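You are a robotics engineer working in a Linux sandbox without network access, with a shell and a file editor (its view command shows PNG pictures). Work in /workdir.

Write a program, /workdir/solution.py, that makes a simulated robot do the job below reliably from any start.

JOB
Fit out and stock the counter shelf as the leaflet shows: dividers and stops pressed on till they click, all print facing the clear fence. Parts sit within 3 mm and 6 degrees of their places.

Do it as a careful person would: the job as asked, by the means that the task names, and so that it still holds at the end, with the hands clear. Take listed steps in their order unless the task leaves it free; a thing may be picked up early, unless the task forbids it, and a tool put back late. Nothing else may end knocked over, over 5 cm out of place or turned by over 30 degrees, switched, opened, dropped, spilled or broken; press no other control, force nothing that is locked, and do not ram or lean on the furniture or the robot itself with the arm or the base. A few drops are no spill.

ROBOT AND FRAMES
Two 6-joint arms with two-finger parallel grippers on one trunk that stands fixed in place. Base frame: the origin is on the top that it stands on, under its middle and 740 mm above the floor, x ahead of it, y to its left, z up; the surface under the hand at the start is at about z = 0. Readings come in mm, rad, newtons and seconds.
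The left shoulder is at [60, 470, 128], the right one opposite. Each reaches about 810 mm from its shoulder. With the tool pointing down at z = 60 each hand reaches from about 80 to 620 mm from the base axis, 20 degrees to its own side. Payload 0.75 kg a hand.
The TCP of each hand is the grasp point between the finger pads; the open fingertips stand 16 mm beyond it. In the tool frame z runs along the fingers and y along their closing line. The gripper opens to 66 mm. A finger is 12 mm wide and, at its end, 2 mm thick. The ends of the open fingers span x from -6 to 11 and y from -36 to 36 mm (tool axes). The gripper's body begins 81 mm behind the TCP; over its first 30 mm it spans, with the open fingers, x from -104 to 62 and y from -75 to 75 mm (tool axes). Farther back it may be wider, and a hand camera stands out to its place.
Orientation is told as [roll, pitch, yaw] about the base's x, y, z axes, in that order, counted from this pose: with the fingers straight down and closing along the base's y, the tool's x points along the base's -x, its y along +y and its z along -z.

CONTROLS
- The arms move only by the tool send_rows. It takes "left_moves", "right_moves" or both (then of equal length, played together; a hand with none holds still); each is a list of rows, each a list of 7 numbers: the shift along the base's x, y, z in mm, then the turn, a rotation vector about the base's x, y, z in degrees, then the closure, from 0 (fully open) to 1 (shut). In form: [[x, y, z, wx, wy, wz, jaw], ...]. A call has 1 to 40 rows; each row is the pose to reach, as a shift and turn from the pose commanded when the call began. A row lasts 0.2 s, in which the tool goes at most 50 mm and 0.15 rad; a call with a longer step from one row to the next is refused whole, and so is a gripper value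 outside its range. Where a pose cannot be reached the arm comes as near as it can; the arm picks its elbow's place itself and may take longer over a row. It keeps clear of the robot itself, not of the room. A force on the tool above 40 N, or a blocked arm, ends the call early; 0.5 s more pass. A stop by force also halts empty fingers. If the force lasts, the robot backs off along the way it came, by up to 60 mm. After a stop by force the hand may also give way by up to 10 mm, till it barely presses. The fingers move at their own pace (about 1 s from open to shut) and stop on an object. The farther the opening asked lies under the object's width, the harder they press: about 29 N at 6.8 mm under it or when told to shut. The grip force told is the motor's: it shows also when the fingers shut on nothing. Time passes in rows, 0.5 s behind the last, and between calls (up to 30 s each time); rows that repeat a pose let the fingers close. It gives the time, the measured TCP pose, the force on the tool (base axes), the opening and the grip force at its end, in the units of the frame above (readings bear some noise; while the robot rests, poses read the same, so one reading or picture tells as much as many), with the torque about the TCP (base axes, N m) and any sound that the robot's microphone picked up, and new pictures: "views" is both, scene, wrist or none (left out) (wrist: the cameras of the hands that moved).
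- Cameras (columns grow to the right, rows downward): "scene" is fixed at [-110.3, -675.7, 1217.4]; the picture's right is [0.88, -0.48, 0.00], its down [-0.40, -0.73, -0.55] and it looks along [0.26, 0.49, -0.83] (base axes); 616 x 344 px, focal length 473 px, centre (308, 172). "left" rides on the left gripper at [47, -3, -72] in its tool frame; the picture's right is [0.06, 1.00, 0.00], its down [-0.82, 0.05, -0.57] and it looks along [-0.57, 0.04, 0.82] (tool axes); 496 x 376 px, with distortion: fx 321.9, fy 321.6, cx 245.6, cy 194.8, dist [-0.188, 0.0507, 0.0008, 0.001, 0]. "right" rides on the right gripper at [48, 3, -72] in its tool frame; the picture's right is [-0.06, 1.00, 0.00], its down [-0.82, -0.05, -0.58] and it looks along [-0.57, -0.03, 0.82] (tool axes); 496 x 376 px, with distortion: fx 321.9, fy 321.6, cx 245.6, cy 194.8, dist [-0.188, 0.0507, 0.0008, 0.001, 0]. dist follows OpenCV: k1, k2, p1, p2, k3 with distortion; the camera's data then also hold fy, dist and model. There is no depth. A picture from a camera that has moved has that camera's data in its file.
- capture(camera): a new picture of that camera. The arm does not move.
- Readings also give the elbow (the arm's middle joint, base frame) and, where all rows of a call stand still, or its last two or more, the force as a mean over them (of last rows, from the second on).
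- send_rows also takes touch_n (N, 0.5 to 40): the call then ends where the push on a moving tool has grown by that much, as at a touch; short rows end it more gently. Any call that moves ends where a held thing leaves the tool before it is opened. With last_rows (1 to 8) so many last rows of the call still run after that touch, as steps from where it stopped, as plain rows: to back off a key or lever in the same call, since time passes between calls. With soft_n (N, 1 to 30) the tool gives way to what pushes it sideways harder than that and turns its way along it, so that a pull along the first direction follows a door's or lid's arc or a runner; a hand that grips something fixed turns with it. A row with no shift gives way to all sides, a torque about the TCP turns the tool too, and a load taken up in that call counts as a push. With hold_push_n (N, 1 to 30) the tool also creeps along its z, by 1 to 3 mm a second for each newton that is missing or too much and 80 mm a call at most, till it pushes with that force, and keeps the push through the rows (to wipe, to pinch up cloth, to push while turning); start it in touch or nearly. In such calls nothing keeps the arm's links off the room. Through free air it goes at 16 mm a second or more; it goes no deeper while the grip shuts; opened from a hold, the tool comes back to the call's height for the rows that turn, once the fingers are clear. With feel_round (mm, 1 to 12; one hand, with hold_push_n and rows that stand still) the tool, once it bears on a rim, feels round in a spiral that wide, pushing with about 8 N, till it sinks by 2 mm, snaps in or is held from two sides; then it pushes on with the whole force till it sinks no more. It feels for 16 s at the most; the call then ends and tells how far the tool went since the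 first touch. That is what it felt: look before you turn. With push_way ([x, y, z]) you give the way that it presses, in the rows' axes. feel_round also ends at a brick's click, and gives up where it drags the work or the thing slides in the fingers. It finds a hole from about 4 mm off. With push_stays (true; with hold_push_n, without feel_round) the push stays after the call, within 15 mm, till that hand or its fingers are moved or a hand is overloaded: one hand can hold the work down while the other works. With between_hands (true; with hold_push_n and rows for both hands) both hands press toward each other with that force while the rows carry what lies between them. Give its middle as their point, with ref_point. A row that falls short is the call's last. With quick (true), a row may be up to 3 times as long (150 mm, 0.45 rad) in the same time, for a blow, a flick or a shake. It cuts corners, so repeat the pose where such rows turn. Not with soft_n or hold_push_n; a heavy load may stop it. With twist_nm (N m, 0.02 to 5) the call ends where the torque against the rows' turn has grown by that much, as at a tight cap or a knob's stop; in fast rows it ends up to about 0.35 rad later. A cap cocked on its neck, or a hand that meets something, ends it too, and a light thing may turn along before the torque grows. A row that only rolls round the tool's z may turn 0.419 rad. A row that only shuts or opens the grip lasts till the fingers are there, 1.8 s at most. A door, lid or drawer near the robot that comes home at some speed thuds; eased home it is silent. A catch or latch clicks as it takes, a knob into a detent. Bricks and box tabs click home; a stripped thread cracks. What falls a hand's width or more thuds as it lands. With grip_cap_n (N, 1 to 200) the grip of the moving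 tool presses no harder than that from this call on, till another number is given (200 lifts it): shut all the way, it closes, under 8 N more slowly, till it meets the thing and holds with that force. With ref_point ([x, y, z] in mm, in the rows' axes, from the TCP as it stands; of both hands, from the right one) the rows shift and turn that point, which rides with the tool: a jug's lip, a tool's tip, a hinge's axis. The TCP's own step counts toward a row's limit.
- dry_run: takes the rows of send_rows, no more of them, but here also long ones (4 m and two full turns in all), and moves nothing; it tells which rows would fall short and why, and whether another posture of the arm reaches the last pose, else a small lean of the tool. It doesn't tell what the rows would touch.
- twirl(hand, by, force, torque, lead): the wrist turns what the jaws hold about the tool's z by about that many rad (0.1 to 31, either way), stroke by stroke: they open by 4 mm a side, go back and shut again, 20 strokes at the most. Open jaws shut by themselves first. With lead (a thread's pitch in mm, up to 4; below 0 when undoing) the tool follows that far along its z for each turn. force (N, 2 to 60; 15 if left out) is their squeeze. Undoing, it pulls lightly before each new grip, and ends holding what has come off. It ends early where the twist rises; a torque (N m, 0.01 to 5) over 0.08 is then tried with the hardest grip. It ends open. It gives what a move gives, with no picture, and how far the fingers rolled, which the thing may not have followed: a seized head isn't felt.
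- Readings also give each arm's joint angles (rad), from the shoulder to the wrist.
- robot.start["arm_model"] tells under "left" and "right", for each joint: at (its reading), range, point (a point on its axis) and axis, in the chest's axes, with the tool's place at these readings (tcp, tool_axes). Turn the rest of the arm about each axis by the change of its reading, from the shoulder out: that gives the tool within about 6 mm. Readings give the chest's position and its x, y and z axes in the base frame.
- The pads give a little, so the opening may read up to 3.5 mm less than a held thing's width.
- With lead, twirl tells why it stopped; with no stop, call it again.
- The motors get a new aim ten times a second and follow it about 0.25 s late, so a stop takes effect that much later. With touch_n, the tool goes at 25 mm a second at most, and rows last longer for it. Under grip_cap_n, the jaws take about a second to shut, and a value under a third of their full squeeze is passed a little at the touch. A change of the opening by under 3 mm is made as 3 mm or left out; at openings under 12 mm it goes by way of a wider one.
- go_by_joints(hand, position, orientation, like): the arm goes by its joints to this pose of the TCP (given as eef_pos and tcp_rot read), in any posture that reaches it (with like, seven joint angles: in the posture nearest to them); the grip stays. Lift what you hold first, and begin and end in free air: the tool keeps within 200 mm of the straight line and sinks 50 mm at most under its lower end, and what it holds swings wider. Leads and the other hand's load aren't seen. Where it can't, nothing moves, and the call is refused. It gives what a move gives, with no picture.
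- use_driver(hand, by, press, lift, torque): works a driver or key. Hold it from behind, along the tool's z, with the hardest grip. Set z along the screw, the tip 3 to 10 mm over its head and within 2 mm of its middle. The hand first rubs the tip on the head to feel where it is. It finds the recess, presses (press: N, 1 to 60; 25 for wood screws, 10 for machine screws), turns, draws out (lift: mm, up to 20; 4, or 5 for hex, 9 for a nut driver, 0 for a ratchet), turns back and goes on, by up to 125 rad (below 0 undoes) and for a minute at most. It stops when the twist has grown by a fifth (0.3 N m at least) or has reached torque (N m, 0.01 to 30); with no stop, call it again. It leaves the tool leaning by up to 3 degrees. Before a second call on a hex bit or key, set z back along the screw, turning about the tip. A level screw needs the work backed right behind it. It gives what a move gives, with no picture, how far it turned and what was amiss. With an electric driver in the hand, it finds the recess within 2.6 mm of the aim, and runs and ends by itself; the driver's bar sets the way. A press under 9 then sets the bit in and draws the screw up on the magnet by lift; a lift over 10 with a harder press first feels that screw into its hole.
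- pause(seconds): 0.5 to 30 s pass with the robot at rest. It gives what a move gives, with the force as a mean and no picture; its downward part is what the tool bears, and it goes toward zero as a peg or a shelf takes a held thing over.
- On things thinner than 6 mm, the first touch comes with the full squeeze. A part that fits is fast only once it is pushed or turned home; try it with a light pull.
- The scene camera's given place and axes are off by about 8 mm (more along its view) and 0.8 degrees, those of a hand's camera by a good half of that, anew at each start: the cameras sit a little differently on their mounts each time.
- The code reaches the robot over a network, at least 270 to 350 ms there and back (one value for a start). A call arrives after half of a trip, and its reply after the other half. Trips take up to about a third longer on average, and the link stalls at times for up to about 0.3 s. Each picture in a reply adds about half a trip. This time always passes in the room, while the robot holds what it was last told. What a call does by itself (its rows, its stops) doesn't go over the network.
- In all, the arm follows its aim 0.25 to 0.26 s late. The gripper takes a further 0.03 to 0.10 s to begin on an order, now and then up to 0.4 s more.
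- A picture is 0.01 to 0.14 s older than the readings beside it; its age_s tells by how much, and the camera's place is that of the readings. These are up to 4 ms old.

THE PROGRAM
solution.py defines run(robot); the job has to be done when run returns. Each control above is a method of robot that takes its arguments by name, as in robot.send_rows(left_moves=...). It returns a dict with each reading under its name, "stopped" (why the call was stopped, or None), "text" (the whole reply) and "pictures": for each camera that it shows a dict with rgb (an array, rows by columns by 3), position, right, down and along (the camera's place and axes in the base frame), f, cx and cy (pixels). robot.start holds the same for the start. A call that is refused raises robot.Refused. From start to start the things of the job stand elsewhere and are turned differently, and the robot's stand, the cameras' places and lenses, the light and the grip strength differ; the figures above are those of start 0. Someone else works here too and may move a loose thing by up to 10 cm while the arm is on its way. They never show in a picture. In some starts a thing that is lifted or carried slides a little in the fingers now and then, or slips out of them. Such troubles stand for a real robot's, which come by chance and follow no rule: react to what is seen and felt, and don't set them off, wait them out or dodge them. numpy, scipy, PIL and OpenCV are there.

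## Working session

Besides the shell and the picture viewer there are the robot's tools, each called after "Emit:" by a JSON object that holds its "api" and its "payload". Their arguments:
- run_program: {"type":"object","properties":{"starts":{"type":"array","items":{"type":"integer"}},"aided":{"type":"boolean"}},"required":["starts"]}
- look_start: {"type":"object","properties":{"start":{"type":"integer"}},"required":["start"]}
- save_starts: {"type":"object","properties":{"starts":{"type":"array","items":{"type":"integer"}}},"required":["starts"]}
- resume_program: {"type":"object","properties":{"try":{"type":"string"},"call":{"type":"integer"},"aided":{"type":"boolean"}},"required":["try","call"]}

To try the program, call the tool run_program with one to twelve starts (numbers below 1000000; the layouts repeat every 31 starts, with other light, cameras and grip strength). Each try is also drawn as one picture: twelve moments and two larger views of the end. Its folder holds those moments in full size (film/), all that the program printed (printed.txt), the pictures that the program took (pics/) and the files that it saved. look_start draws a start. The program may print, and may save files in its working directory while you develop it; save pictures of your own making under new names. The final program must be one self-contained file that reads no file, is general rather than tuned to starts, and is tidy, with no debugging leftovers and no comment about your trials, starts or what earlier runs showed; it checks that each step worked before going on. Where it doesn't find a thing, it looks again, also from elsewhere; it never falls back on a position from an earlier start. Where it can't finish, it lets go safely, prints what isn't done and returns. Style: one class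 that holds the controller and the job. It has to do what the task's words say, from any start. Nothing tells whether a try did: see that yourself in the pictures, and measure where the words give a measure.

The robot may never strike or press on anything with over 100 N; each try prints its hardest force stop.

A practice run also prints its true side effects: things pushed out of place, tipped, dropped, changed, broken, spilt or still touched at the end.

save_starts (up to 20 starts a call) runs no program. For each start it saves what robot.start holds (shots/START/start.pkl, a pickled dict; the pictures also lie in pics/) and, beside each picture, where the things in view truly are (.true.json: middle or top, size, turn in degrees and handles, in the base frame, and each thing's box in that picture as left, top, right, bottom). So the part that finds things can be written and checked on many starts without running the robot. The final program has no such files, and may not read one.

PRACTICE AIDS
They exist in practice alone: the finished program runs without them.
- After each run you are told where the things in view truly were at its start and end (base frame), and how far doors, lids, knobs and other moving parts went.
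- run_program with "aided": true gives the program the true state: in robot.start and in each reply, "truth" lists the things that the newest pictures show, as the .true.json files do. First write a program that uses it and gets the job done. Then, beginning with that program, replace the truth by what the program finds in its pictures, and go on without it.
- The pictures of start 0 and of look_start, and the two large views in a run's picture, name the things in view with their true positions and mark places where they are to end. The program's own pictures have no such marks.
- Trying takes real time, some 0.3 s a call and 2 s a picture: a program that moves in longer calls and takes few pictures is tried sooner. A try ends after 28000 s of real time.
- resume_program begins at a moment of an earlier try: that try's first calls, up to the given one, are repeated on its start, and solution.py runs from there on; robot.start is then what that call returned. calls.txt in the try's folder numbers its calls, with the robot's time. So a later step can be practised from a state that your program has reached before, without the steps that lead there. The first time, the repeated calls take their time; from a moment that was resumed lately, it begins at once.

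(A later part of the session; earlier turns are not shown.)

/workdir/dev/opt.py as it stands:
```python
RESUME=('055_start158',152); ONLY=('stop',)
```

```bash
cd /workdir && ls && wc -l src/*.py && cat mk.sh build.py dig.sh && ./dig.sh 055 40 200
```

```text
acc.py
base.py
build.py
bundle.py
data.py
dev
dig.sh
dry_d.pkl
e.py
e1.py
e2.py
e3.py
e4.py
e5.py
e6.py
e7.py
e8.py
e9.py
ed.py
faces.pkl
fing.pkl
fs1.py
h1.py
h2.py
meas.pkl
mk.sh
mont.py
o0.txt
o1.txt
off.py
p1.pkl
p1.py
p2.pkl
panels.pkl
pf.pkl
pf2.pkl
pics
pk.py
pr1.py
pr2.py
pr3.py
prints.pkl
prrows.pkl
q1.py
q10.py
q2.py
q3.py
q4.py
q5.py
q6.py
q7.py
q8.py
q9.py
r1.py
r10.py
r11.py
r2.py
r3.py
r4.py
r5.py
r6.py
r7.py
r8.py
r9.py
runs
s1.py
s2.py
s3.py
s4.py
s5.py
s6.py
s7.py
shelf_fit.py
shelfposes.pkl
shots
solution.py
src
src_027
src_034
src_035
src_040
src_048
src_052
src_053
start0
t1.py
t10.py
t11.py
t12.py
t13.py
t14.py
t15.py
t16.py
t17.py
t18.py
t19.py
t2.py
t20.py
t21.py
t22.py
t23.py
t24.py
t25.py
t26.py
t27.py
t28.py
t29.py
t3.py
t30.py
t31.py
t32.py
t33.py
t34.py
t35.py
t36.py
t37.py
t4.py
t5.py
t6.py
t7.py
t8.py
t9.py
tr.py
track.pkl
u1.py
u2.py
u3.py
u4.py
u5.py
v
var1.py
view.py
vis.py
vis0.py
w1.py
w2.py
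w3.py
w4.py
w5.py
x1.py
x2.py
x3.py
x4.py
x5.py
y1.py
y2.py
y3.py
y4.py
z1.py
z2.py
z3.py
z4.py
z5.py
z6.py
z7.py
z8.py
   235 src/a_geom.py
   158 src/b_shapes.py
   205 src/c_vision.py
   214 src/c_wsearch.py
   131 src/c_xhunt.py
   188 src/d_paths.py
   281 src/d_plan.py
   401 src/e_control.py
   558 src/f_job.py
  2371 total
#!/bin/bash
# mk.sh [RESUME tuple] [ONLY tuple]
cd /workdir; echo "RESUME=${1:-None}; ONLY=${2:-None}" > dev/opt.py; python3 build.py dev/log.py dev/opt.py dev/main.py $3
"""build.py [dev file ...]: src/*.py (+ dev files) -> solution.py"""
import sys,glob
def source(): return ''.join(open(f).read() for f in sorted(glob.glob('/workdir/src/*.py')))
if __name__=='__main__':
    s=source()+''.join('\n\n'+open(f).read() for f in sys.argv[1:])
    compile(s,'solution.py','exec'); open('/workdir/solution.py','w').write(s); print(len(s.splitlines()),'lines')
#!/bin/bash
# dig.sh RUN : digest
for d in /workdir/runs/$1*; do echo "## $(basename $d): $(grep -E '^plan' $d/say.txt | sed -E 's/plan\(([a-z]{2})[a-z]*\) -> way\(([0-9]+)\.[0-9] (.).*(meet|spot).*/\1:\3\2\4/; s/plan\(([a-z]{2})[a-z]*\) -> way\(([0-9]+)\.[0-9] (.).*/\1:\3\2/; s/meet/H/; s/spot/S/' | tr '\n' ' ')"
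grep -E "TROUBLE|FAILED|END|Error|-> False|send .* False|hunt|DROP|pop" $d/say.txt | grep -v "search_again" | sed 's/^ *//; s/  */ /g; s/; the commanded pose is now the measured one//; s/np.float64//g; s/\.0,/,/g; s/\.0]/]/g' | cut -c1-${3:-150} | uniq | head -${2:-25}; done
## 055_start147: st:l9H st:l8H st:l8H di:l0 di:l0 di:l0 di:l0 fe:l10 gr:r11 re:r0 bl:r12S bl:l0 he:r1 
enter(right [-79 1 18] 0) -> False
sits_right(blue [ 10 -32 18] ) -> False [-1.1 -2.4 -0.1] true [ 9.4 -35.2 63. ] yaw 0 tilt 0
END {} 732 156 1391.5 474 MB
## 055_start148: st:l8H st:l8H st:r8H di:l20H di:l20H di:l0 di:l0 fe:r10 bl:r0 re:r0 gr:l62S gr:l0 gr:l0 he:r0 
enter(right [ 10 -33 18] 0) -> False
refit green v134l 0.27/93 [ 0.7 -0.1 -1.9] [-0.7 -2.8 -0.5] FAILED
refit green v134l 0.34/93 [-2.3 -0.2 -1.1] [-0.6 -4.1 -0.3] FAILED
refit green v135l 0.07/103 [ 1.6 -1. 0.1] [ 0. -0.1 -3.6] FAILED
TROUBLE the green is not where it was
register(view138 shelf) -> False 0.65/40
hunt hunt136.pkl green [439.2 145.4 0. ] 56s [([425, 131, 35], 0, (0.65), 468), ([425, 131, 35], 0, (0.65), 468), ([402, 129, 36], 3, (0.37), 555)] TRUE [([422, 130, 34], 0)]
END {} 727 168 1518.8 473 MB
## 055_start149: st:l8H st:l8H st:r8H di:l8S di:r0 di:r18 di:l5 di:l0 fe:r10 bl:r0 re:r0 gr:r3 he:r0 
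push_home(left [-24 0 18] ) -> False
refit divider v92l 0.32/225 [-12.7 -0.4 -7. ] [-0.4 12.2 -0.5] FAILED
END {} 810 156 1387.5 473 MB
## 055_start150: st:r8H st:l8H st:l9H di:l0 di:l8S di:r0 di:l8S di:r0 di:l0 fe:r10 gr:r2 bl:r0 re:r0 he:r0 
END {} 823 159 1417.3 476 MB
## 055_start151: st:l8H st:l12H st:r12H di:l20H di:l20H di:l5 di:l0 fe:r10 gr:r0 bl:r0 re:r0 he:r0 
refit stop v75r 0.36/90 [ 0.3 -0. 0.8] [ 0.9 0.8 -0.4] FAILED
refit stop v80l 0.34/82 [ 0.1 -0.9 2.8] [-0.8 0.3 0.3] FAILED
refit divider v96l 0.14/109 [-0.2 -0.1 0.1] [ 0. -0.5 -0.3] FAILED
refit divider v96l 0.23/109 [-0.6 0.9 -7.2] [ 2.6 0.1 -0.5] FAILED
refit divider v107r 0.29/69 [ 0.7 -0.2 0.6] [-0.3 0.3 -1.3] FAILED
refit divider v109r 0.38/260 [1.6 0.4 7.4] [-0.5 1.5 0.7] FAILED
enter(left [-24 0 18] 0) -> False
refit fence v125l 0.39/235 [-1.3 -2.1 -0.2] [-1. 1.4 0.7] FAILED
refit fence v129r 0.39/111 [-0.3 0.3 -1.3] [-0.7 -0.2 0.3] FAILED
sits_right(green [-79 -32 18] ) -> False [-1.1 -2.1 1. ] true [-79. -33. 52.] yaw 0 tilt 0
END {} 876 182 1654.0 474 MB
## 055_start152: st:l2S st:l8H st:l8H st:l8H di:l3 di:l8 di:l0 di:l0 fe:r16 fe:r12 fe:r5 gr:r0 re:r0 bl:l3 he:r6 
push_home(left [133 0 18] ) -> False
refit fence v98r 0.39/134 [-0.1 -0. -0.7] [-0. -0. 0.] FAILED
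send right False stopped in row 7 (right hand): the held thing left the tool None [ 0.3 0.8 -4.2] #484
TROUBLE the fence was not lifted
register(view101 shelf) -> False 0.00/0
hunt hunt100.pkl fence [ 453. -242.4 0. ] 45s [([461, -223, 39], 26, (0.23), 590), ([458, -240, 37], 17, (0.21), 617), ([461, -240, 37], 25, (0.2), 648)] TRUE [([454, -245, 34], 4)]
refit shelf v111r 0.35/284 [-0.6 -2.6 -0. ] [ 0.4 -0.6 1. ] FAILED
TROUBLE the shelf is not where it was
hunt hunt112.pkl shelf [281.2 -34. 0. ] 28s [([282, -33, 22], 0, (0.72), 5807)] TRUE [([282, -38, 19], 0)]
END {} 873 172 1514.5 472 MB
## 055_start153: st:l8H st:l9H st:l8H di:l20H di:l0 di:l0 di:l0 fe:r10 bl:r0 re:r3 gr:r22S gr:l0 gr:l5 he:r7 
send left False None None [-0.8 1.6 -1.8] OOR #774
TROUBLE the left hand has not got through
push_home(right [ 0 67 18] ) -> False
END {} 888 164 1542.7 476 MB
## 055_start154: st:l10H st:l8H st:l18H di:l13S di:r5 di:l0 di:l0 di:l0 fe:r26S fe:r14H gr:r8S gr:l0 bl:r8S bl:l0 re:r10S re:l2 he:r0 
END {} 922 169 1556.0 473 MB
## 055_start155: st:l8H st:l8H st:l9H di:l20H di:l20H di:l0 di:l0 fe:r10 bl:r0 gr:r0 re:r0 he:r0 
END {} 761 156 1337.2 474 MB
## 055_start156: st:l8H st:l9H st:l16H di:l0 di:l20H di:l8H 
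refit stop v67l 0.27/69 [ 0.1 -0.1 -0.3] [ 0. -0.2 0.2] FAILED
refit stop v67l 0.27/69 [ 0.1 -0.5 -0.1] [-0.2 -0.3 0.3] FAILED
refit stop v67l 0.35/106 [ 0.2 1.1 -21.8] [6. 0.6 0.2] FAILED
send left False stopped in row 8 (left hand): the held thing left the tool thud [-0.7 1.5 -1.3] #440
TROUBLE the left hand has not got through
hunt hunt80.pkl divider [290.6 181.9 0. ] 62s [([325, 183, 6], 96, (0.74), 610), ([325, 183, 6], 96, (0.74), 610), ([325, 183, 6], 96, (0.74), 610)] TRUE [([296, 128, 46], 0), ([330, 180, 5], 97), ([2
send left False stopped in row 11 (left hand): the held thing left the tool thud [ 1. -0.4 1.5] #459
TROUBLE the left hand has not got through
hunt hunt86.pkl divider [306.3 22.1 0. ] 60s [([285, -48, 48], 48, (0.61), 512), ([287, -44, 52], 54, (0.42), 493), ([287, -46, 49], 49, (0.4), 500)] TRUE [([296, 128, 46], 0), ([287, -49, 48], 48)]
TROUBLE there is no way to bring the divider to its place
hunt hunt90.pkl divider [297.4 -18.9 0. ] 53s [([285, -48, 48], 48, (0.61), 650), ([285, -48, 48], 48, (0.61), 650)] TRUE [([296, 128, 46], 0), ([287, -49, 48], 48)]
TROUBLE there is no way to bring the divider to its place
hunt hunt94.pkl divider [284.6 -45.2 0. ] 56s [([285, -48, 48], 48, (0.61), 657), ([285, -48, 48], 49, (0.56), 660), ([285, -48, 49], 46, (0.5), 705)] TRUE [([296, 128, 46], 0), ([287, -49, 48], 48)]
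TROUBLE there is no way to bring the divider to its place
hunt hunt98.pkl divider [284.8 -45.4 0. ] 65s [([285, -49, 47], 52, (0.53), 651), ([283, -46, 52], 39, (0.39), 686), ([289, -57, 53], 125, (0.4), 585)] TRUE [([296, 128, 46], 0), ([287, -49, 48], 48)]
TROUBLE there is no way to bring the divider to its place
hunt hunt102.pkl divider [284.5 -45. 0. ] 67s [([285, -48, 48], 48, (0.62), 662), ([285, -49, 47], 51, (0.54), 689), ([284, -48, 48], 59, (0.37), 612)] TRUE [([296, 128, 46], 0), ([287, -49, 48], 48)]
TROUBLE there is no way to bring the divider to its place
hunt hunt106.pkl divider [284.6 -49.6 0. ] 57s [([285, -48, 48], 48, (0.63), 659), ([283, -46, 53], 46, (0.37), 685), ([286, -40, 59], 39, (0.35), 606)] TRUE [([296, 128, 46], 0), ([287, -49, 48], 48)
TROUBLE there is no way to bring the divider to its place
hunt hunt110.pkl divider [284.5 -45.2 0. ] 26s [([285, -48, 48], 48, (0.62), 666), ([283, -46, 52], 39, (0.39), 692), ([285, -48, 48], 56, (0.38), 645)] TRUE [([296, 128, 46], 0), ([287, -49, 48], 48)
TROUBLE there is no way to bring the divider to its place
hunt hunt114.pkl divider [284.6 -45.2 0. ] 16s [([285, -48, 48], 48, (0.63), 658), ([285, -48, 48], 48, (0.61), 663), ([285, -49, 47], 52, (0.54), 658)] TRUE [([296, 128, 46], 0), ([287, -49, 48], 48)
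TROUBLE there is no way to bring the divider to its place
hunt hunt118.pkl divider [284.9 -45.3 0. ] 16s [([285, -48, 48], 48, (0.62), 658), ([285, -48, 48], 48, (0.62), 659), ([285, -49, 47], 52, (0.53), 695)] TRUE [([296, 128, 46], 0), ([287, -49, 48], 48)
TROUBLE there is no way to bring the divider to its place
hunt hunt122.pkl divider [284.8 -45.4 0. ] 13s [([285, -48, 48], 48, (0.61), 657), ([285, -48, 47], 52, (0.48), 701), ([283, -46, 52], 39, (0.39), 695)] TRUE [([296, 128, 46], 0), ([287, -49, 48], 48)
TROUBLE there is no way to bring the divider to its place
hunt hunt126.pkl divider [284.7 -45.3 0. ] 13s [([285, -48, 48], 48, (0.63), 659), ([285, -48, 48], 48, (0.62), 661), ([285, -49, 47], 50, (0.54), 655)] TRUE [([296, 128, 46], 0), ([287, -49, 48], 48)
END {'divider': 3, 'fence': 1, 'green': 1, 'blue': 1, 'red': 1, 'header': 1} 574 129 1269.8 473 MB
## 055_start157: st:l9H st:r24S st:l8H st:r24S st:l8H di:r13 di:r11 di:r0 di:r0 di:l8S di:r0 fe:r10 gr:r0 bl:r0 re:r0 gr:r0 he:r0 he:r5 
refit stop v73r 0.31/97 [ 1.5 -1.5 2.4] [-0.5 0.4 0.2] FAILED
refit divider v77r 0.27/109 [-0. -0.6 0.2] [ 0.4 0. -0.9] FAILED
TROUBLE the divider is not where it was
register(view80 shelf) -> False 0.00/0
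hunt hunt78.pkl divider [255.4 6.2 0. ] 54s [([255, 7, 26], 0, (0.6), 696), ([255, 7, 26], 0, (0.6), 696), ([255, 7, 26], 0, (0.6), 697)] TRUE [([193, -33, 28], 0), ([249, 5, 28], 0), ([286, 47, 28], 
enter(right [-24 0 18] 0) -> False
sits_right(green [-79 -32 18] ) -> False [-0.8 2.5 0.6] true [-78.9 -30.4 52. ] yaw -1 tilt 0
sits_right(green [-79 -32 18] ) -> False [-0.8 2.8 0.4] true [-78.9 -30.4 52. ] yaw -1 tilt 0
enter(right [ 0 67 18] 0) -> False
enter(right [ 0 67 18] 1) -> False
enter(right [ 0 67 18] -1) -> False
enter(right [ 0 68 18] 1) -> False
enter(right [ 0 65 18] -1) -> False
enter(right [ 0 67 18] 0) -> False
TROUBLE the header does not go home
enter(right [ 0 67 18] 0) -> False
enter(right [ 0 67 18] 1) -> False
enter(right [ 0 67 18] -1) -> False
END {} 1149 208 2040.5 473 MB
## 055_start158: st:r8H 
send left False stopped in row 5 (left hand): the held thing left the tool None [ 0.8 -0.1 1.8] #141
TROUBLE the place of the stop is blocked
hunt hunt58.pkl stop [213.2 64.3 0. ] 35s [([180, 112, 40], 76, (0.68), 454), ([180, 112, 40], 76, (0.68), 454), ([180, 112, 40], 76, (0.68), 455)] TRUE [([420, 90, 6], 101), ([182, 112, 38], 77)]
TROUBLE there is no way to bring the stop to its place
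hunt hunt62.pkl stop [188.3 81.3 0. ] 47s [([180, 112, 40], 76, (0.67), 496), ([180, 112, 40], 75, (0.67), 497), ([180, 112, 40], 76, (0.67), 496)] TRUE [([182, 112, 38], 77)]
TROUBLE there is no way to bring the stop to its place
hunt hunt66.pkl stop [180.6 109.3 0. ] 62s [([180, 112, 40], 76, (0.67), 491), ([177, 110, 40], 68, (0.38), 427), ([185, 102, 42], 26, (0.3), 461)] TRUE [([182, 112, 38], 77)]
TROUBLE there is no way to bring the stop to its place
hunt hunt70.pkl stop [179.6 110.7 0. ] 58s [([180, 112, 40], 76, (0.67), 495), ([178, 117, 42], 14, (0.25), 456), ([177, 117, 48], 23, (0.25), 453)] TRUE [([182, 112, 38], 77)]
TROUBLE there is no way to bring the stop to its place
hunt hunt74.pkl stop [180.6 110.7 0. ] 56s [([180, 112, 40], 76, (0.66), 495), ([185, 105, 47], 26, (0.29), 464), ([205, 170, 7], 102, (0.19), 247)] TRUE [([182, 112, 38], 77)]
TROUBLE there is no way to bring the stop to its place
hunt hunt78.pkl stop [180.7 110.5 0. ] 57s [([180, 112, 40], 76, (0.67), 491), ([186, 105, 47], 27, (0.28), 461), ([159, 117, 34], 103, (0.27), 431)] TRUE [([182, 112, 38], 77)]
TROUBLE there is no way to bring the stop to its place
hunt hunt82.pkl stop [180.4 111.5 0. ] 48s [([180, 112, 40], 76, (0.65), 495), ([180, 112, 40], 76, (0.65), 491), ([178, 115, 45], 57, (0.33), 509)] TRUE [([182, 112, 38], 77)]
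TROUBLE there is no way to bring the stop to its place
hunt hunt86.pkl stop [180.6 111.5 0. ] 53s [([180, 112, 40], 76, (0.67), 495), ([180, 112, 40], 76, (0.67), 493), ([177, 111, 41], 75, (0.38), 445)] TRUE [([182, 112, 38], 77)]
TROUBLE there is no way to bring the stop to its place
hunt hunt90.pkl stop [179.6 110.6 0. ] 44s [([180, 112, 40], 76, (0.65), 495), ([176, 111, 41], 74, (0.4), 442)] TRUE [([182, 112, 38], 77)]
TROUBLE there is no way to bring the stop to its place
hunt hunt94.pkl stop [180.6 111.6 0. ] 61s [([180, 112, 40], 76, (0.66), 493), ([180, 112, 40], 76, (0.66), 493), ([186, 107, 50], 29, (0.31), 513)] TRUE [([182, 112, 38], 77)]
TROUBLE there is no way to bring the stop to its place
hunt hunt98.pkl stop [180. 111.3 0. ] 69s [([180, 112, 40], 76, (0.67), 495), ([180, 112, 40], 76, (0.67), 495), ([180, 112, 40], 76, (0.67), 495)] TRUE [([182, 112, 38], 77)]
TROUBLE there is no way to bring the stop to its place
hunt hunt102.pkl stop [180.7 111. 0. ] 54s [([176, 111, 41], 75, (0.37), 440), ([176, 111, 42], 74, (0.37), 438), ([176, 118, 43], 26, (0.25), 449)] TRUE [([182, 112, 38], 77)]
END {'stop': 3, 'divider': 4, 'fence': 1, 'green': 1, 'blue': 1, 'red': 1, 'header': 1} 243 104 816.3 478 MB
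```

```bash
cd /workdir && cat src/f_job.py
```

```text
    # ------------------------------------------------------------ planning

    def doubt(self, hand, T):
        """The added cost of a tool pose near those at which something has gone wrong or had to be set down."""
        return DOUBT * sum(other is hand and norm(difference(T, at) * POSE_WEIGHTS) < 30 for other, at in self.setbacks)

    def holds(self, thing, poses, grasps, rise=RISE, hands=None, releasing=False):
        """The holds (hand, grasp, pose on the shelf) in which a hand can come down at these poses, easiest first."""
        solids, found, tight = np.array(self.solids(thing)), [], 0
        for grasp, hand, T in itertools.product(grasps, hands or self.hands, poses):
            q = reaching_joints(hand.arm, T @ grasp.pose, grasp.width + RELEASE if releasing else grasp.opening, solids, rise)
            if q is not None and (not cramped(hand.arm, q) or (tight < 16 and self.permits(hand, q))):
                found.append(Record(hand=hand, grasp=grasp, seat=inverse(self.shelf.pose) @ T,
                                    cost=grasp.cost + strain(q) + self.doubt(hand, T @ grasp.pose)))
                tight += cramped(hand.arm, q)
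        return by_cost(found)

    def beginnings(self, thing, grasps=grasps_at):
        T = self.pose_of(thing)
        held = [Record(hand=hand, grasp=hand.grasp, cost=0.0) for hand in self.hands if hand.held is thing]
        return held or self.holds(thing, [T], grasps(thing.kind, T))

    def endings(self, thing, seat):
        kind, rise = thing.kind, HOLDS[thing.kind].hover
        goals = [self.shelf.pose @ seat @ way for way in EITHER_WAY[:2 - (kind in PRINTED)]]
        found = [hold for hand in self.hands if hand.held is thing and fit_to_insert(kind, hand.grasp)
                 for hold in self.holds(thing, goals, [hand.grasp], rise, [hand], True)]
        grasps = [grasp for grasp in STANDING_GRASPS[kind] if fit_to_insert(kind, grasp)]
        return by_cost(found + self.holds(thing, goals, grasps, rise, None, True))

    def bare_spots(self, thing, rest, gap):
        """Poses on the bare table at which the thing can be in this rest, with this gap to all others."""
        cells = plan_cells((60, -540), (560, 330), 0, 6)
        bare = cv2.morphologyEx(np.uint8(bare_table(self.views, cells) > .55), cv2.MORPH_CLOSE, np.ones((3, 3)))
        room = 6 * cv2.distanceTransform(np.pad(bare, 1), cv2.DIST_L2, 3)[1:-1, 1:-1]
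        spots = cells[::5, ::5][room[::5, ::5] > 12 + .6 * norm(SHAPES[thing.kind].high[:2])]
        solids = np.array(self.solids() if gap > 50 else self.solids(thing))
        for spot in sorted(spots, key=lambda spot: norm(spot[:2] - (280, 0))):
            for degrees in range(0, 360, 30):
                T = on_table(*spot[:2], degrees) @ rest
                if clearance(solids_of(thing.kind, T), solids, gap + 1) > gap:
                    yield T

    def relay(self, thing, firsts, takers, cost, gap=18):
        """The way to a spot on the table where one of the takers (holds), if any are named, can take the thing up."""
        solids = np.array(self.solids(thing))

        def serves(hold, T, room):
            q = reaching_joints(hold.hand.arm, T @ hold.grasp.pose, hold.grasp.opening, solids, room=room)
            return q is not None and not (cramped(hold.hand.arm, q) or strain(q) or self.doubt(hold.hand, T @ hold.grasp.pose))

        if firsts and not (takers and thing.kind in PANELS):
            for T in itertools.islice(self.bare_spots(thing, firsts[0].grasp.rest, gap), 900):
                rest = next((taker.grasp.cost + taker.cost for taker in takers[:8] if serves(taker, T, 8)), None)
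                for first in firsts[:8] if rest is not None or not takers else ():
                    if serves(first, T, 6):
                        return make_way(thing, cost + first.cost + (rest or 0), first, spot=T)
        return make_way(thing)

    def meetings(self, thing, giver, taker):
        return (T for T in meeting_poses(thing.kind, giver, taker, np.array(self.solids(thing)))
                if not self.doubt(giver.hand, T @ giver.grasp.pose))

    def passing(self, thing, firsts, lasts, limit):
        """The cheapest way from one hand to the other that costs less than the limit."""
        pairs = [(first, last) for first, last in itertools.product(firsts, lasts)
                 if first.hand is not last.hand and DETOUR + first.cost + last.cost < limit]
        pairs.sort(key=lambda pair: pair[0].cost + pair[1].cost)
        for first, last in itertools.islice((pair for pair in pairs[:40000] if can_share(*pair)), 30):
            if next(self.meetings(thing, first, last), None) is not None:
                return make_way(thing, DETOUR + first.cost + last.cost, first, last)
        return make_way(thing)

    def best_way(self, thing, firsts, lasts):
        """The cheapest way from a first hold to a last: direct, by a spot on the table, or from hand to hand."""
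        way = cheapest(make_way(thing, first.cost + last.cost, first, last)
                       for first, last in itertools.product(firsts, lasts)
                       if first.hand is last.hand and first.grasp is last.grasp)
        if firsts and stands(firsts[0].grasp.rest) and DETOUR + firsts[0].cost + lasts[0].cost < way.cost:
            way = cheapest([way, self.relay(thing, firsts, lasts, DETOUR)])
        return cheapest([way, self.passing(thing, [first for first in firsts if first.grasp.square], lasts, way.cost)])

    def detours(self, thing, firsts, lasts):
        """Ways that only prepare the next step: for the other hand to take the thing, or to make room round it."""
        T = self.pose_of(thing)
        if firsts:
            other = self.other(firsts[0].hand)
            takers = [Record(hand=other, grasp=grasp, cost=grasp.cost, seat=None)
                      for grasp in grasps_at(thing.kind, firsts[0].grasp.rest)]
            yield self.relay(thing, firsts, takers, HARD + lasts[0].cost)
            backs = [last for last in lasts if last.hand is not other][:60]
            way = self.passing(thing, firsts[:120], [t for t in takers if any(can_share(t, last) for last in backs)], np.inf)
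            yield make_way(thing, way.cost + HARD + lasts[0].cost, way.first, way.last)
        if any(hand.held for hand in self.hands):
            return
        for blocker in self.things:
            if blocker is not thing and blocker.kind in PLACES and blocker.base is None and not blocker.lost:
                if norm(blocker.pose[:2, 3] - T[:2, 3]) < 240:
                    blocker.lost = True
                    cost = self.best_way(thing, self.beginnings(thing), lasts).cost
                    blocker.lost = False
                    if cost < HARD:
                        yield self.relay(blocker, self.beginnings(blocker), [], 1.5 * DETOUR + cost, 75)
        if not firsts:
            yield self.relay(thing, self.beginnings(thing, skewed_grasps), lasts, HARD)

    def rescue(self, thing, lasts):
        """The way for a part that lies askew: by any grasp to the other hand or, failing that, onto the table."""
        firsts = self.beginnings(thing, loose_grasps)[:120]
        takers = [Record(hand=hand, grasp=grasp, cost=HARD + grasp.cost, seat=None)
                  for hand in self.hands for grasp in STANDING_GRASPS[thing.kind]]
        return cheapest([self.best_way(thing, firsts, lasts), self.passing(thing, firsts, takers, np.inf),
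                         self.relay(thing, firsts, [], HARD if firsts and grasps_at(thing.kind, firsts[0].grasp.rest) else 3 * HARD)])

    def next_of(self, kind):
        """The parts of this kind that come next: one in a hand, else any that sit badly, else all loose ones."""
        loose = [thing for thing in self.things if thing.kind == kind and not thing.lost and not thing.home]
        held = [hand.held for hand in self.hands if hand.held]
        return held or [thing for thing in loose if lowest(solids_of(kind, self.pose_of(thing))) > DECK - 6] or loose

    def plan(self, kind):
        """The best next move for a part of this kind, beginning with the seat that is hardest to reach."""
        things = self.next_of(kind)
        require(things, f'a {kind} was not found')
        require(not self.shelf.lost, 'the shelf was not found')
        if way := self.shelf_shift():
            return way
        if things[0].kind not in self.lacking():
            return self.way_aside(things[0])
        kind = things[0].kind
        if not things[0].print_known:
            self.read_print(things[0])
        choices = [lasts for seat in self.free_seats(kind) if (lasts := self.endings(things[0], seat))]
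        require(choices, f'no hand reaches the place of the {kind}')
        lasts = min(choices, key=lambda lasts: (lasts[0].cost > DETOUR, len(lasts)))
        way, starts = make_way(None), sorted(((thing, self.beginnings(thing)) for thing in things), key=lambda s: -len(s[1]))
        for thing, firsts in starts:
            if way.cost > DETOUR + lasts[0].cost:
                way = cheapest([way, self.best_way(thing, firsts, lasts)])
        if way.cost > HARD + lasts[0].cost:
            way = cheapest([way, *self.detours(*starts[0], lasts)])
        if way.first is None:
            way = self.rescue(starts[0][0], lasts)
        if way.first is None and things[0].base is None:
            self.lose(things[CHANCE.integers(len(things))])
        require(way.first, f'there is no way to bring the {kind} to its place')
        return way

    def way_aside(self, thing):
        """The way for a held thing to a free spot on the table or, for a panel, back into its holder if it can."""
        firsts = self.beginnings(thing)
        for way in EITHER_WAY if thing.kind in PANELS else ():
            rack = self.holder.pose @ RACKED[thing.kind] @ way
            if cheapest(self.holds(thing, [rack], [firsts[0].grasp], RISE, [firsts[0].hand], True)).cost < DOUBT:
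                return make_way(thing, 0.0, firsts[0], spot=rack)
        way = cheapest(self.relay(thing, firsts, [], 1 / gap, gap) for gap in (75, 18))
        require(way.first, f'there is no room to set the {thing.kind} down')
        return way

    def seats_cost(self, shelf):
        """How hard the hardest of the free seats is to reach with the shelf at this pose."""
        solids = np.array([*self.fixtures, *shelf @ self.shape_of(self.shelf).solids])

        def cost_of(kind, seat):
            cost = 2 * HARD
            for grasp, hand in itertools.product(STANDING_GRASPS[kind], self.hands):
                if grasp.cost < cost and fit_to_insert(kind, grasp):
                    q = reaching_joints(hand.arm, shelf @ seat @ grasp.pose, grasp.width + RELEASE, solids, HOLDS[kind].hover)
                    cost = cost if q is None else min(cost, grasp.cost + strain(q))
            return cost

        return max(cost_of(kind, seat) for kind in PLACES for seat in self.free_seats(kind))

    def shelf_shift(self):
        """The way to slide the shelf a little, held by a rail, if one of its seats is all but out of reach."""
        if any(hand.held for hand in self.hands) or any(thing.home for thing in self.things) or self.unslid[2:]:
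            return None
        cost, solids = self.seats_cost(self.shelf.pose), np.array(self.solids(self.shelf))
        spots = [[*self.unslid, self.shelf.pose][0] @ shift(*apply(about('z', degrees), (part * SHELF_LEEWAY, 0, 0)))
                 for part in (1, .75, .5) for degrees in range(0, 360, 20) if cost > HARD / 2]
        way = cheapest(make_way(None, self.seats_cost(spot), spot=spot) for spot in spots
                       if clearance(spot @ self.shape_of(self.shelf).solids, solids) > 8)
        for hold in self.beginnings(self.shelf) if way.cost < cost - DOUBT else ():
            if reaching_joints(hold.hand.arm, way.spot @ hold.grasp.pose, hold.grasp.opening, solids) is not None:
                return make_way(self.shelf, way.cost, hold, spot=way.spot)
        return None

    # ------------------------------------------------------------ handling

    def grips(self, hand):
        return max(1.0, hand.grasp.width - 6) < hand.opening < hand.grasp.width + (4 if hand.grasp.square else 14)

    def close_on(self, hand, thing, grasp):
        """Takes the open fingers to the thing, shuts them on it and tells its pose in the hand."""
        goal = self.pose_of(thing) @ grasp.pose
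        require(self.glide(hand, goal, 8) and norm(hand.force) < 22, f'the way to the {thing.kind} is blocked')
        self.settle(hand, goal, within=FAIR)
        T, hand.grasp = self.pose_of(thing), grasp
        in_hand = inverse(self.pose_of(hand)) @ T
        self.set_opening(hand, 0, grip_cap_n=GRIPS.get(thing.kind, 200))
        self.send(hand, [hand.aim] * 2)
        if not self.grips(hand):
            self.set_opening(hand, grasp.opening)
            require(False, f'the fingers missed the {thing.kind}')
        return pinched(in_hand, grasp) if grasp.square else in_hand

    def carry(self, hand, thing, in_hand):
        hand.held, hand.grasp, thing.base, thing.pose = thing, held_grasp(hand.grasp, in_hand), hand, in_hand

    def let_go(self, hand, way):
        """Opens the fingers a little and draws them back by this shift."""
        hand.held = None
        self.relax(hand)
        self.set_opening(hand, hand.grasp.width + RELEASE if hand.grasp.square else hand.grasp.opening)
        self.glide(hand, shift(*way) @ self.pose_of(hand))

    def approach(self, hand, goal, height):
        """Begins an attempt at this tool pose: the other hand makes room, and this one comes to that height over it."""
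        self.attempt = hand, goal
        self.park(self.other(hand))
        require(self.travel(hand, drawn_up(goal, height)), f'the {hand.name} hand has not got through')

    def take_hold(self, hand, thing, grasp):
        """Comes over the thing, looks at it from there till two looks agree, and grasps it."""
        if hand.opening > grasp.opening:
            self.set_opening(hand, grasp.opening)
        self.approach(hand, self.pose_of(thing) @ grasp.pose, RISE)
        self.set_opening(hand, grasp.opening)
        self.expect(self.capture(hand), thing)
        for _ in range(3):
            goal = self.pose_of(thing) @ grasp.pose
            require(self.glide(hand, drawn_up(goal, .7 * RISE)), f'the {thing.kind} is out of reach')
            self.settle(hand, drawn_up(goal, .7 * RISE), within=FAIR)
            self.expect(self.capture(hand), thing)
            if norm(apply(self.pose_of(thing) @ grasp.pose, TIP) - apply(goal, TIP)) < 4:
                return self.close_on(hand, thing, grasp)
        self.lose(thing)
        raise RuntimeError(f'the looks at the {thing.kind} disagree')

    def pick_up(self, hand, thing, grasp):
        thing.trail = [self.pose_of(thing)]
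        self.carry(hand, thing, self.take_hold(hand, thing, grasp))
        require(self.glide(hand, shift(z=RISE) @ self.pose_of(hand), 8) and self.grips(hand),
< truncated lines 245-284 >
...LS else IN_OTHER_HAND
        for move, back in ((self.travel, 1.5 * RISE), (self.glide, .8 * RISE)):
            require(move(taker, self.pose_of(thing) @ grasp.pose @ shift(z=-back)), f'no path to the held {thing.kind}')
            require(self.refit([self.capture(taker)], thing, spread, 14), f'the held {thing.kind} is not seen')
        self.carry(taker, thing, self.close_on(taker, thing, grasp))
        self.let_go(giver, -RISE * self.pose_of(giver)[:3, 2])
        self.park(giver)

    def set_down(self, hand, spot):
        thing = hand.held
        self.approach(hand, spot @ inverse(thing.pose), RISE)
        self.look_at_load(hand, [self.capture(hand)])
        for height in (6, -2):
            self.glide(hand, shift(z=height) @ spot @ inverse(thing.pose), 8)
        self.put(thing, shift(*(self.pose_of(thing) - spot)[:2, 3]) @ spot, None)
        self.let_go(hand, UP * RISE)
        self.setbacks.append(self.attempt)

    # ------------------------------------------------------------ fitting

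    def over(self, hand, seat, height):
        """The tool's pose that holds its load this high over the seat."""
        return self.shelf.pose @ shift(z=height) @ seat @ inverse(hand.held.pose)

    def height_over(self, thing, seat):
        return (inverse(self.shelf.pose @ seat) @ self.pose_of(thing))[2, 3]

    def call_witness(self, hand, target, axis, earlier=()):
        """A view by the other hand along this axis of the load, also of the shelf if it can, unlike the earlier ones."""
        thing, T, shelf = hand.held, self.pose_of(hand.held), self.shape_of(self.shelf)
        round_load, round_shelf, load = self.solids(thing), self.solids(self.shelf), SHAPES[thing.kind]
        lower_part = shape_from(load.rows[load.points[:, 2] < 92], load.solids)

        def worth(view):
            in_line = .1 + abs(T[:3, axis] @ unit(view.pose[:3, 3] - target))
            return (in_line ** 2 * view_worth(view, lower_part, T, round_load) * (100 + apart(view, earlier))
                    * (.2 + view_worth(view, shelf, self.shelf.pose, round_shelf)) ** .5)

        return self.look_at(target, worth)

    def call_witnesses(self, hand, seat, earlier):
        """Views of the load over its seat: onto its face and, as the tall header may lean, first along that."""
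        axes, target = (0, 1) if hand.held.kind == 'header' else (1,), apply(self.shelf.pose @ seat, 15 * UP)
        return [view for axis in axes if (view := self.call_witness(hand, target, axis, earlier))]

    def look_at_panel(self, hand):
        """Measures a held panel face on, by the other hand: it sags and slides, and its own hand sees only its edge."""
        thing = hand.held
        middle = apply(self.pose_of(thing), SHAPES[thing.kind].middle)
        if thing.kind in PANELS and (witness := self.call_witness(hand, middle, 1)):
            self.register(witness, self.shelf)
            self.refit([witness], thing, PANEL_IN_HAND, 40)
            hand.grasp = held_grasp(hand.grasp, thing.pose)

    def measure(self, hand, witnesses):
        """Corrects the poses of the shelf and of the hand's load by its own view and those of any witnesses."""
        own, items = self.capture(hand), (hand.held, self.shelf)
        if len(visible_samples(own, self.shape_of(self.shelf), self.shelf.pose, self.solids(self.shelf))) > 80:
            self.expect(own, self.shelf)
        elif witnesses and self.register(aligned := Record(**vars(witnesses[-1])), hand.held):
            if self.refit([aligned], self.shelf, ON_TABLE):
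                witnesses[-1].pose = aligned.pose
            else:
                self.expect(witnesses[-1], self.shelf)
        witnesses = [view for view in witnesses if self.register(view, self.shelf)]
        self.look_at_load(hand, [own, *witnesses])
        if witnesses:
            bodies = [Record(shape=self.shape_of(item), pose=self.pose_of(item), guess=self.pose_of(item), spread=spread,
                             blockers=self.solids(item)) for item, spread in zip(items, (IN_HAND, NEAR_GUESS))]
            fit_together(own, witnesses, bodies, self.pose_of(hand) @ shift(*TIP), FREE)
            for item, body in zip(items, bodies):
                self.put(item, body.pose, item.base)

    def press(self, hand, seat, force, sway=0.0):
        """Pushes the load straight down on its seat with this force; the wrist can sway it round a circle meanwhile."""
        q = solve_joints(hand.arm, self.over(hand, seat, self.height_over(hand.held, seat)), hand.q)
        q = hand.q if q is None else q
        J = jacobian_at(hand.arm, q, hand.held.pose[:3, 3])
        aim = q + hand.lead - J[2] * force / 1000 / STIFFNESS
        circle = [sway * np.array([np.cos(t), np.sin(t)]) for t in np.linspace(0, 2 * np.pi, 11) if sway]
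        swayed = [aim + np.r_[0, 0, 0, np.linalg.lstsq(J[:2, 3:5], point, rcond=.1)[0], 0] for point in circle]
        self.send(hand, [aim, *swayed, aim, aim])

    def enter(self, hand, seat, end):
        """Lowers the load into its place, feeling round for it. False if it stays on the rim.

        A panel can go in by the corner at one end first; that is then slid to the end of the slot.
        """
        thing, entry = hand.held, HOLDS[hand.held.kind].entry
        first, inside = tipped(thing.kind, seat, end, 4), entry - 3.5 - 4 * abs(end)
        self.glide(hand, self.over(hand, first, entry + 3), 6)
        self.settle(hand, self.over(hand, first, entry + 3), apply(thing.pose, (end * SHAPES[thing.kind].high[0], 0, 0)))
        self.glide(hand, self.over(hand, first, inside - .5), 3)
        force = 7
        for sway in (0, 2, 3.5):
            if self.height_over(thing, first) > inside:
                self.press(hand, first, force, sway)
                force += 4 * (thing.kind in PANELS and hand.force[2] < 4)
        entered = self.clicked or self.height_over(thing, first) < inside
        if entered and end:
            self.glide(hand, self.over(hand, tipped(thing.kind, seat, end, -3), inside), 3)
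            self.glide(hand, self.over(hand, seat @ shift(2 * end), entry - 9), 3)
        return entered

    def push_home(self, hand, seat, witnesses):
        """Presses harder and harder till the load clicks; one that has no catch is lowered till it stands."""
        if hand.held.kind in CLICKING:
            for force in (10, 16, 21, 26, 31, 36, 42, 48):
                if not self.clicked and hand.force[2] < 30:
                    self.press(hand, seat, force, 1.0 * (force > 30))
            return self.clicked
        for height in (*range(HOLDS[hand.held.kind].entry - 10, 3, -6), -2):
            if self.height_over(hand.held, seat) < height + 10:
                self.glide(hand, self.over(hand, seat, height), 4)
        for force in (8, 12):
            if self.height_over(hand.held, seat) > 3 and hand.force[2] < 4:
                self.press(hand, seat, force)
        self.measure(hand, [self.capture(view.hand) for view in witnesses[:1]])
        if hand.held.kind in PACK_SIZES and self.height_over(hand.held, seat) < 4:
            self.settle(hand, self.over(hand, seat, -.7), hand.held.pose[:3, 3], STANDING)
        return self.in_place(hand.held, seat)

    def in_place(self, thing, seat):
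        T, (a, b, _) = inverse(self.shelf.pose @ seat) @ self.pose_of(thing), SHAPES[thing.kind].high
        return (norm(T[:2, 3]) < (2.4 if thing.kind in PACK_SIZES else 4.5) and norm(turn_vector(T)) < .085
                and apply(T, rectangle(0, 0, a, b, 0))[:, 2].max() < (2.5 if thing.kind in CLICKING else 6))

    def sits_right(self, thing, seat, views):
        """Measures a part that has been let go on the shelf, and tells whether it's in its place."""
        self.put(thing, self.pose_of(thing), None)
        views = [view for view in views if view and self.register(view, self.shelf)]
        if views and not self.refit(views, thing, ON_SHELF):
            self.lose(thing)
            return False
        self.put(thing, self.pose_of(thing), self.shelf)
        thing.lost = False
        if thing.kind in PRINTED and print_evidence(views, thing.kind, self.pose_of(thing), self.solids(thing)) < -.3:
            thing.print_known = False
        return thing.print_known and self.in_place(thing, seat)

    def insert(self, hand, seat):
        thing, hold = hand.held, HOLDS[hand.held.kind]
        self.approach(hand, self.over(hand, seat, 0), hold.hover)
        self.measure(hand, [])
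        self.look_at_panel(hand)
        require(clearance(self.over(hand, seat, 0) @ GRIPPER_BODY, self.solids(thing)) > 0,
                f'the {thing.kind} has turned too far in the fingers')
        if thing.kind in PACK_SIZES:
            self.glide(hand, self.over(hand, seat, hold.hover - 8))
            self.settle(hand, self.over(hand, seat, hold.hover - 8), thing.pose[:3, 3], FAIR)
        require(self.glide(hand, self.over(hand, seat, hold.entry + 9), 8), f'the place of the {thing.kind} is blocked')
        witnesses, self.clicked = [], False
        for end, aside in PANEL_TRIES if thing.kind in PANELS else [(0, 0)] * 6:
            witnesses, aim = self.call_witnesses(hand, seat, witnesses), seat @ shift(y=aside)
            self.measure(hand, witnesses)
            if self.enter(hand, aim, end) and self.push_home(hand, aim, witnesses):
                break
            self.relax(hand)
            self.glide(hand, self.over(hand, seat, hold.entry + 7), 6)
        else:
            require(False, f'the {thing.kind} does not go home')
        left_at = inverse(self.shelf.pose) @ self.pose_of(thing)
        thing.base, thing.pose = self.shelf, shift(*(left_at - seat)[:2, 3]) @ seat if thing.kind in PACK_SIZES else seat
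        self.let_go(hand, UP * RISE)
        thing.home = self.clicked or self.sits_right(thing, seat, [self.capture(each) for each in self.hands
                                                                   if each is hand or witnesses])
        require(thing.home, f'the {thing.kind} does not sit right')

    def review(self):
        """Looks over the printed parts, or over all if a catch was heard to let go."""
        popped, self.popped = self.popped, False
        for thing in self.things:
            if thing.home and (popped or thing.kind in PRINTED):
                seat = min((place @ way for place in PLACES[thing.kind] for way in EITHER_WAY),
                           key=lambda T: norm(T - thing.pose))
                T, views = thing.pose, []
                for _ in range(2):
                    views.append(self.view_of(thing, views))
                    thing.base, thing.pose = self.shelf, T
                    if self.sits_right(thing, seat, views):
                        break
                else:
                    thing.home = False

    # ------------------------------------------------------------ the job

    def free_seats(self, kind):
        taken = [thing.pose[0, 3] for thing in self.things if thing.kind == kind and thing.home]
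        return [seat for seat in PLACES[kind] if all(abs(seat[0, 3] - x) > 10 for x in taken)]

    def lacking(self):
        """The kinds of part that the first unfinished step of the leaflet still lacks."""
        return next(filter(None, ([kind for kind in step if self.free_seats(kind)] for step in STEPS)), [])

    def pick_cost(self, kind):
        return cheapest(hold for thing in self.next_of(kind) if thing.kind == kind for hold in self.beginnings(thing)).cost

    def advance(self, kind):
        """Brings one part to its place, or a step nearer to that."""
        way = self.plan(kind)
        hand, thing = way.first.hand, way.thing
        if thing is self.shelf:
            return self.slide_shelf(hand, way.first.grasp, way.spot)
        if hand.held is None:
            self.pick_up(hand, thing, way.first.grasp)
        if way.spot is not None:
            return self.set_down(hand, way.spot)
        if way.last.hand is not hand:
            self.hand_over(hand, way.last)
        return way.last.seat is None or self.insert(way.last.hand, way.last.seat)

    def back_off(self):
        """After a trouble: notes what has left the fingers, and lifts the hands clear."""
        self.setbacks += [self.attempt] if self.attempt else []
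        for hand in self.hands:
            if hand.held and not self.grips(hand):
                self.lose(hand.held)
                hand.held = None
            elif hand.held:
                hand.held.pose = inverse(hand.grasp.pose)
            if lowest(self.pose_of(hand) @ hand_solids(hand)) < FLOOR:
                self.relax(hand)
                self.glide(hand, shift(z=RISE) @ self.pose_of(hand))

    def recover(self):
        """Backs off and looks for what is lost."""
        self.back_off()
        if any(thing.lost for thing in self.things if thing.kind in PANELS) and not self.inspect(self.holder):
            self.lose(self.holder)
        for thing in self.things:
            if thing.lost and (thing.kind not in PLACES or thing.kind in self.lacking()):
                self.search_again(thing)

    def fit_next(self):
        self.attempt, kinds = None, self.lacking()
        self.advance(min(kinds, key=self.pick_cost) if kinds[1:] else kinds[0])
        if self.popped or (kinds[0] in PRINTED and not any(self.free_seats(kind) for kind in kinds)):
            self.review()

    def put_down(self, hand):
        """Frees the hand of its load: at a good spot, or else where it is, once it has been lowered till it touches."""
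        for _ in range(3):
            if hand.held and not self.succeeds(lambda: self.set_down(hand, self.way_aside(hand.held).spot)):
                self.succeeds(self.back_off)
        if hand.held:
            height = lowest(self.pose_of(hand) @ hand_solids(hand))
            self.glide(hand, shift(z=-height) @ self.pose_of(hand), 5, touch_n=8)
            self.put(hand.held, self.pose_of(hand.held), None)
            self.let_go(hand, UP * RISE)

    def succeeds(self, action):
        try:
            action()
        except (RuntimeError, self.robot.Refused) as trouble:
            print(f'Trouble: {trouble}.')
            return False
        return True

    def work(self):
        patience, fitted = PATIENCE * self.succeeds(self.survey), 0
        while patience > 0 and self.lacking():
            patience -= 1
            if not self.succeeds(self.fit_next):
                self.succeeds(self.recover)
            if (count := sum(thing.home for thing in self.things)) > fitted:
                patience, fitted = PATIENCE, count
        for hand in self.hands:
            self.succeeds(lambda hand=hand: self.put_down(hand))
            self.succeeds(lambda hand=hand: self.park(hand))
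        undone = [f'{count} x {kind}' for kind in PLACES if (count := len(self.free_seats(kind)))]
        print(f'Not done: {", ".join(undone)}.' if undone else 'The shelf is fitted out and stocked.')


def run(robot):
    ShelfFitter(robot).work()
```

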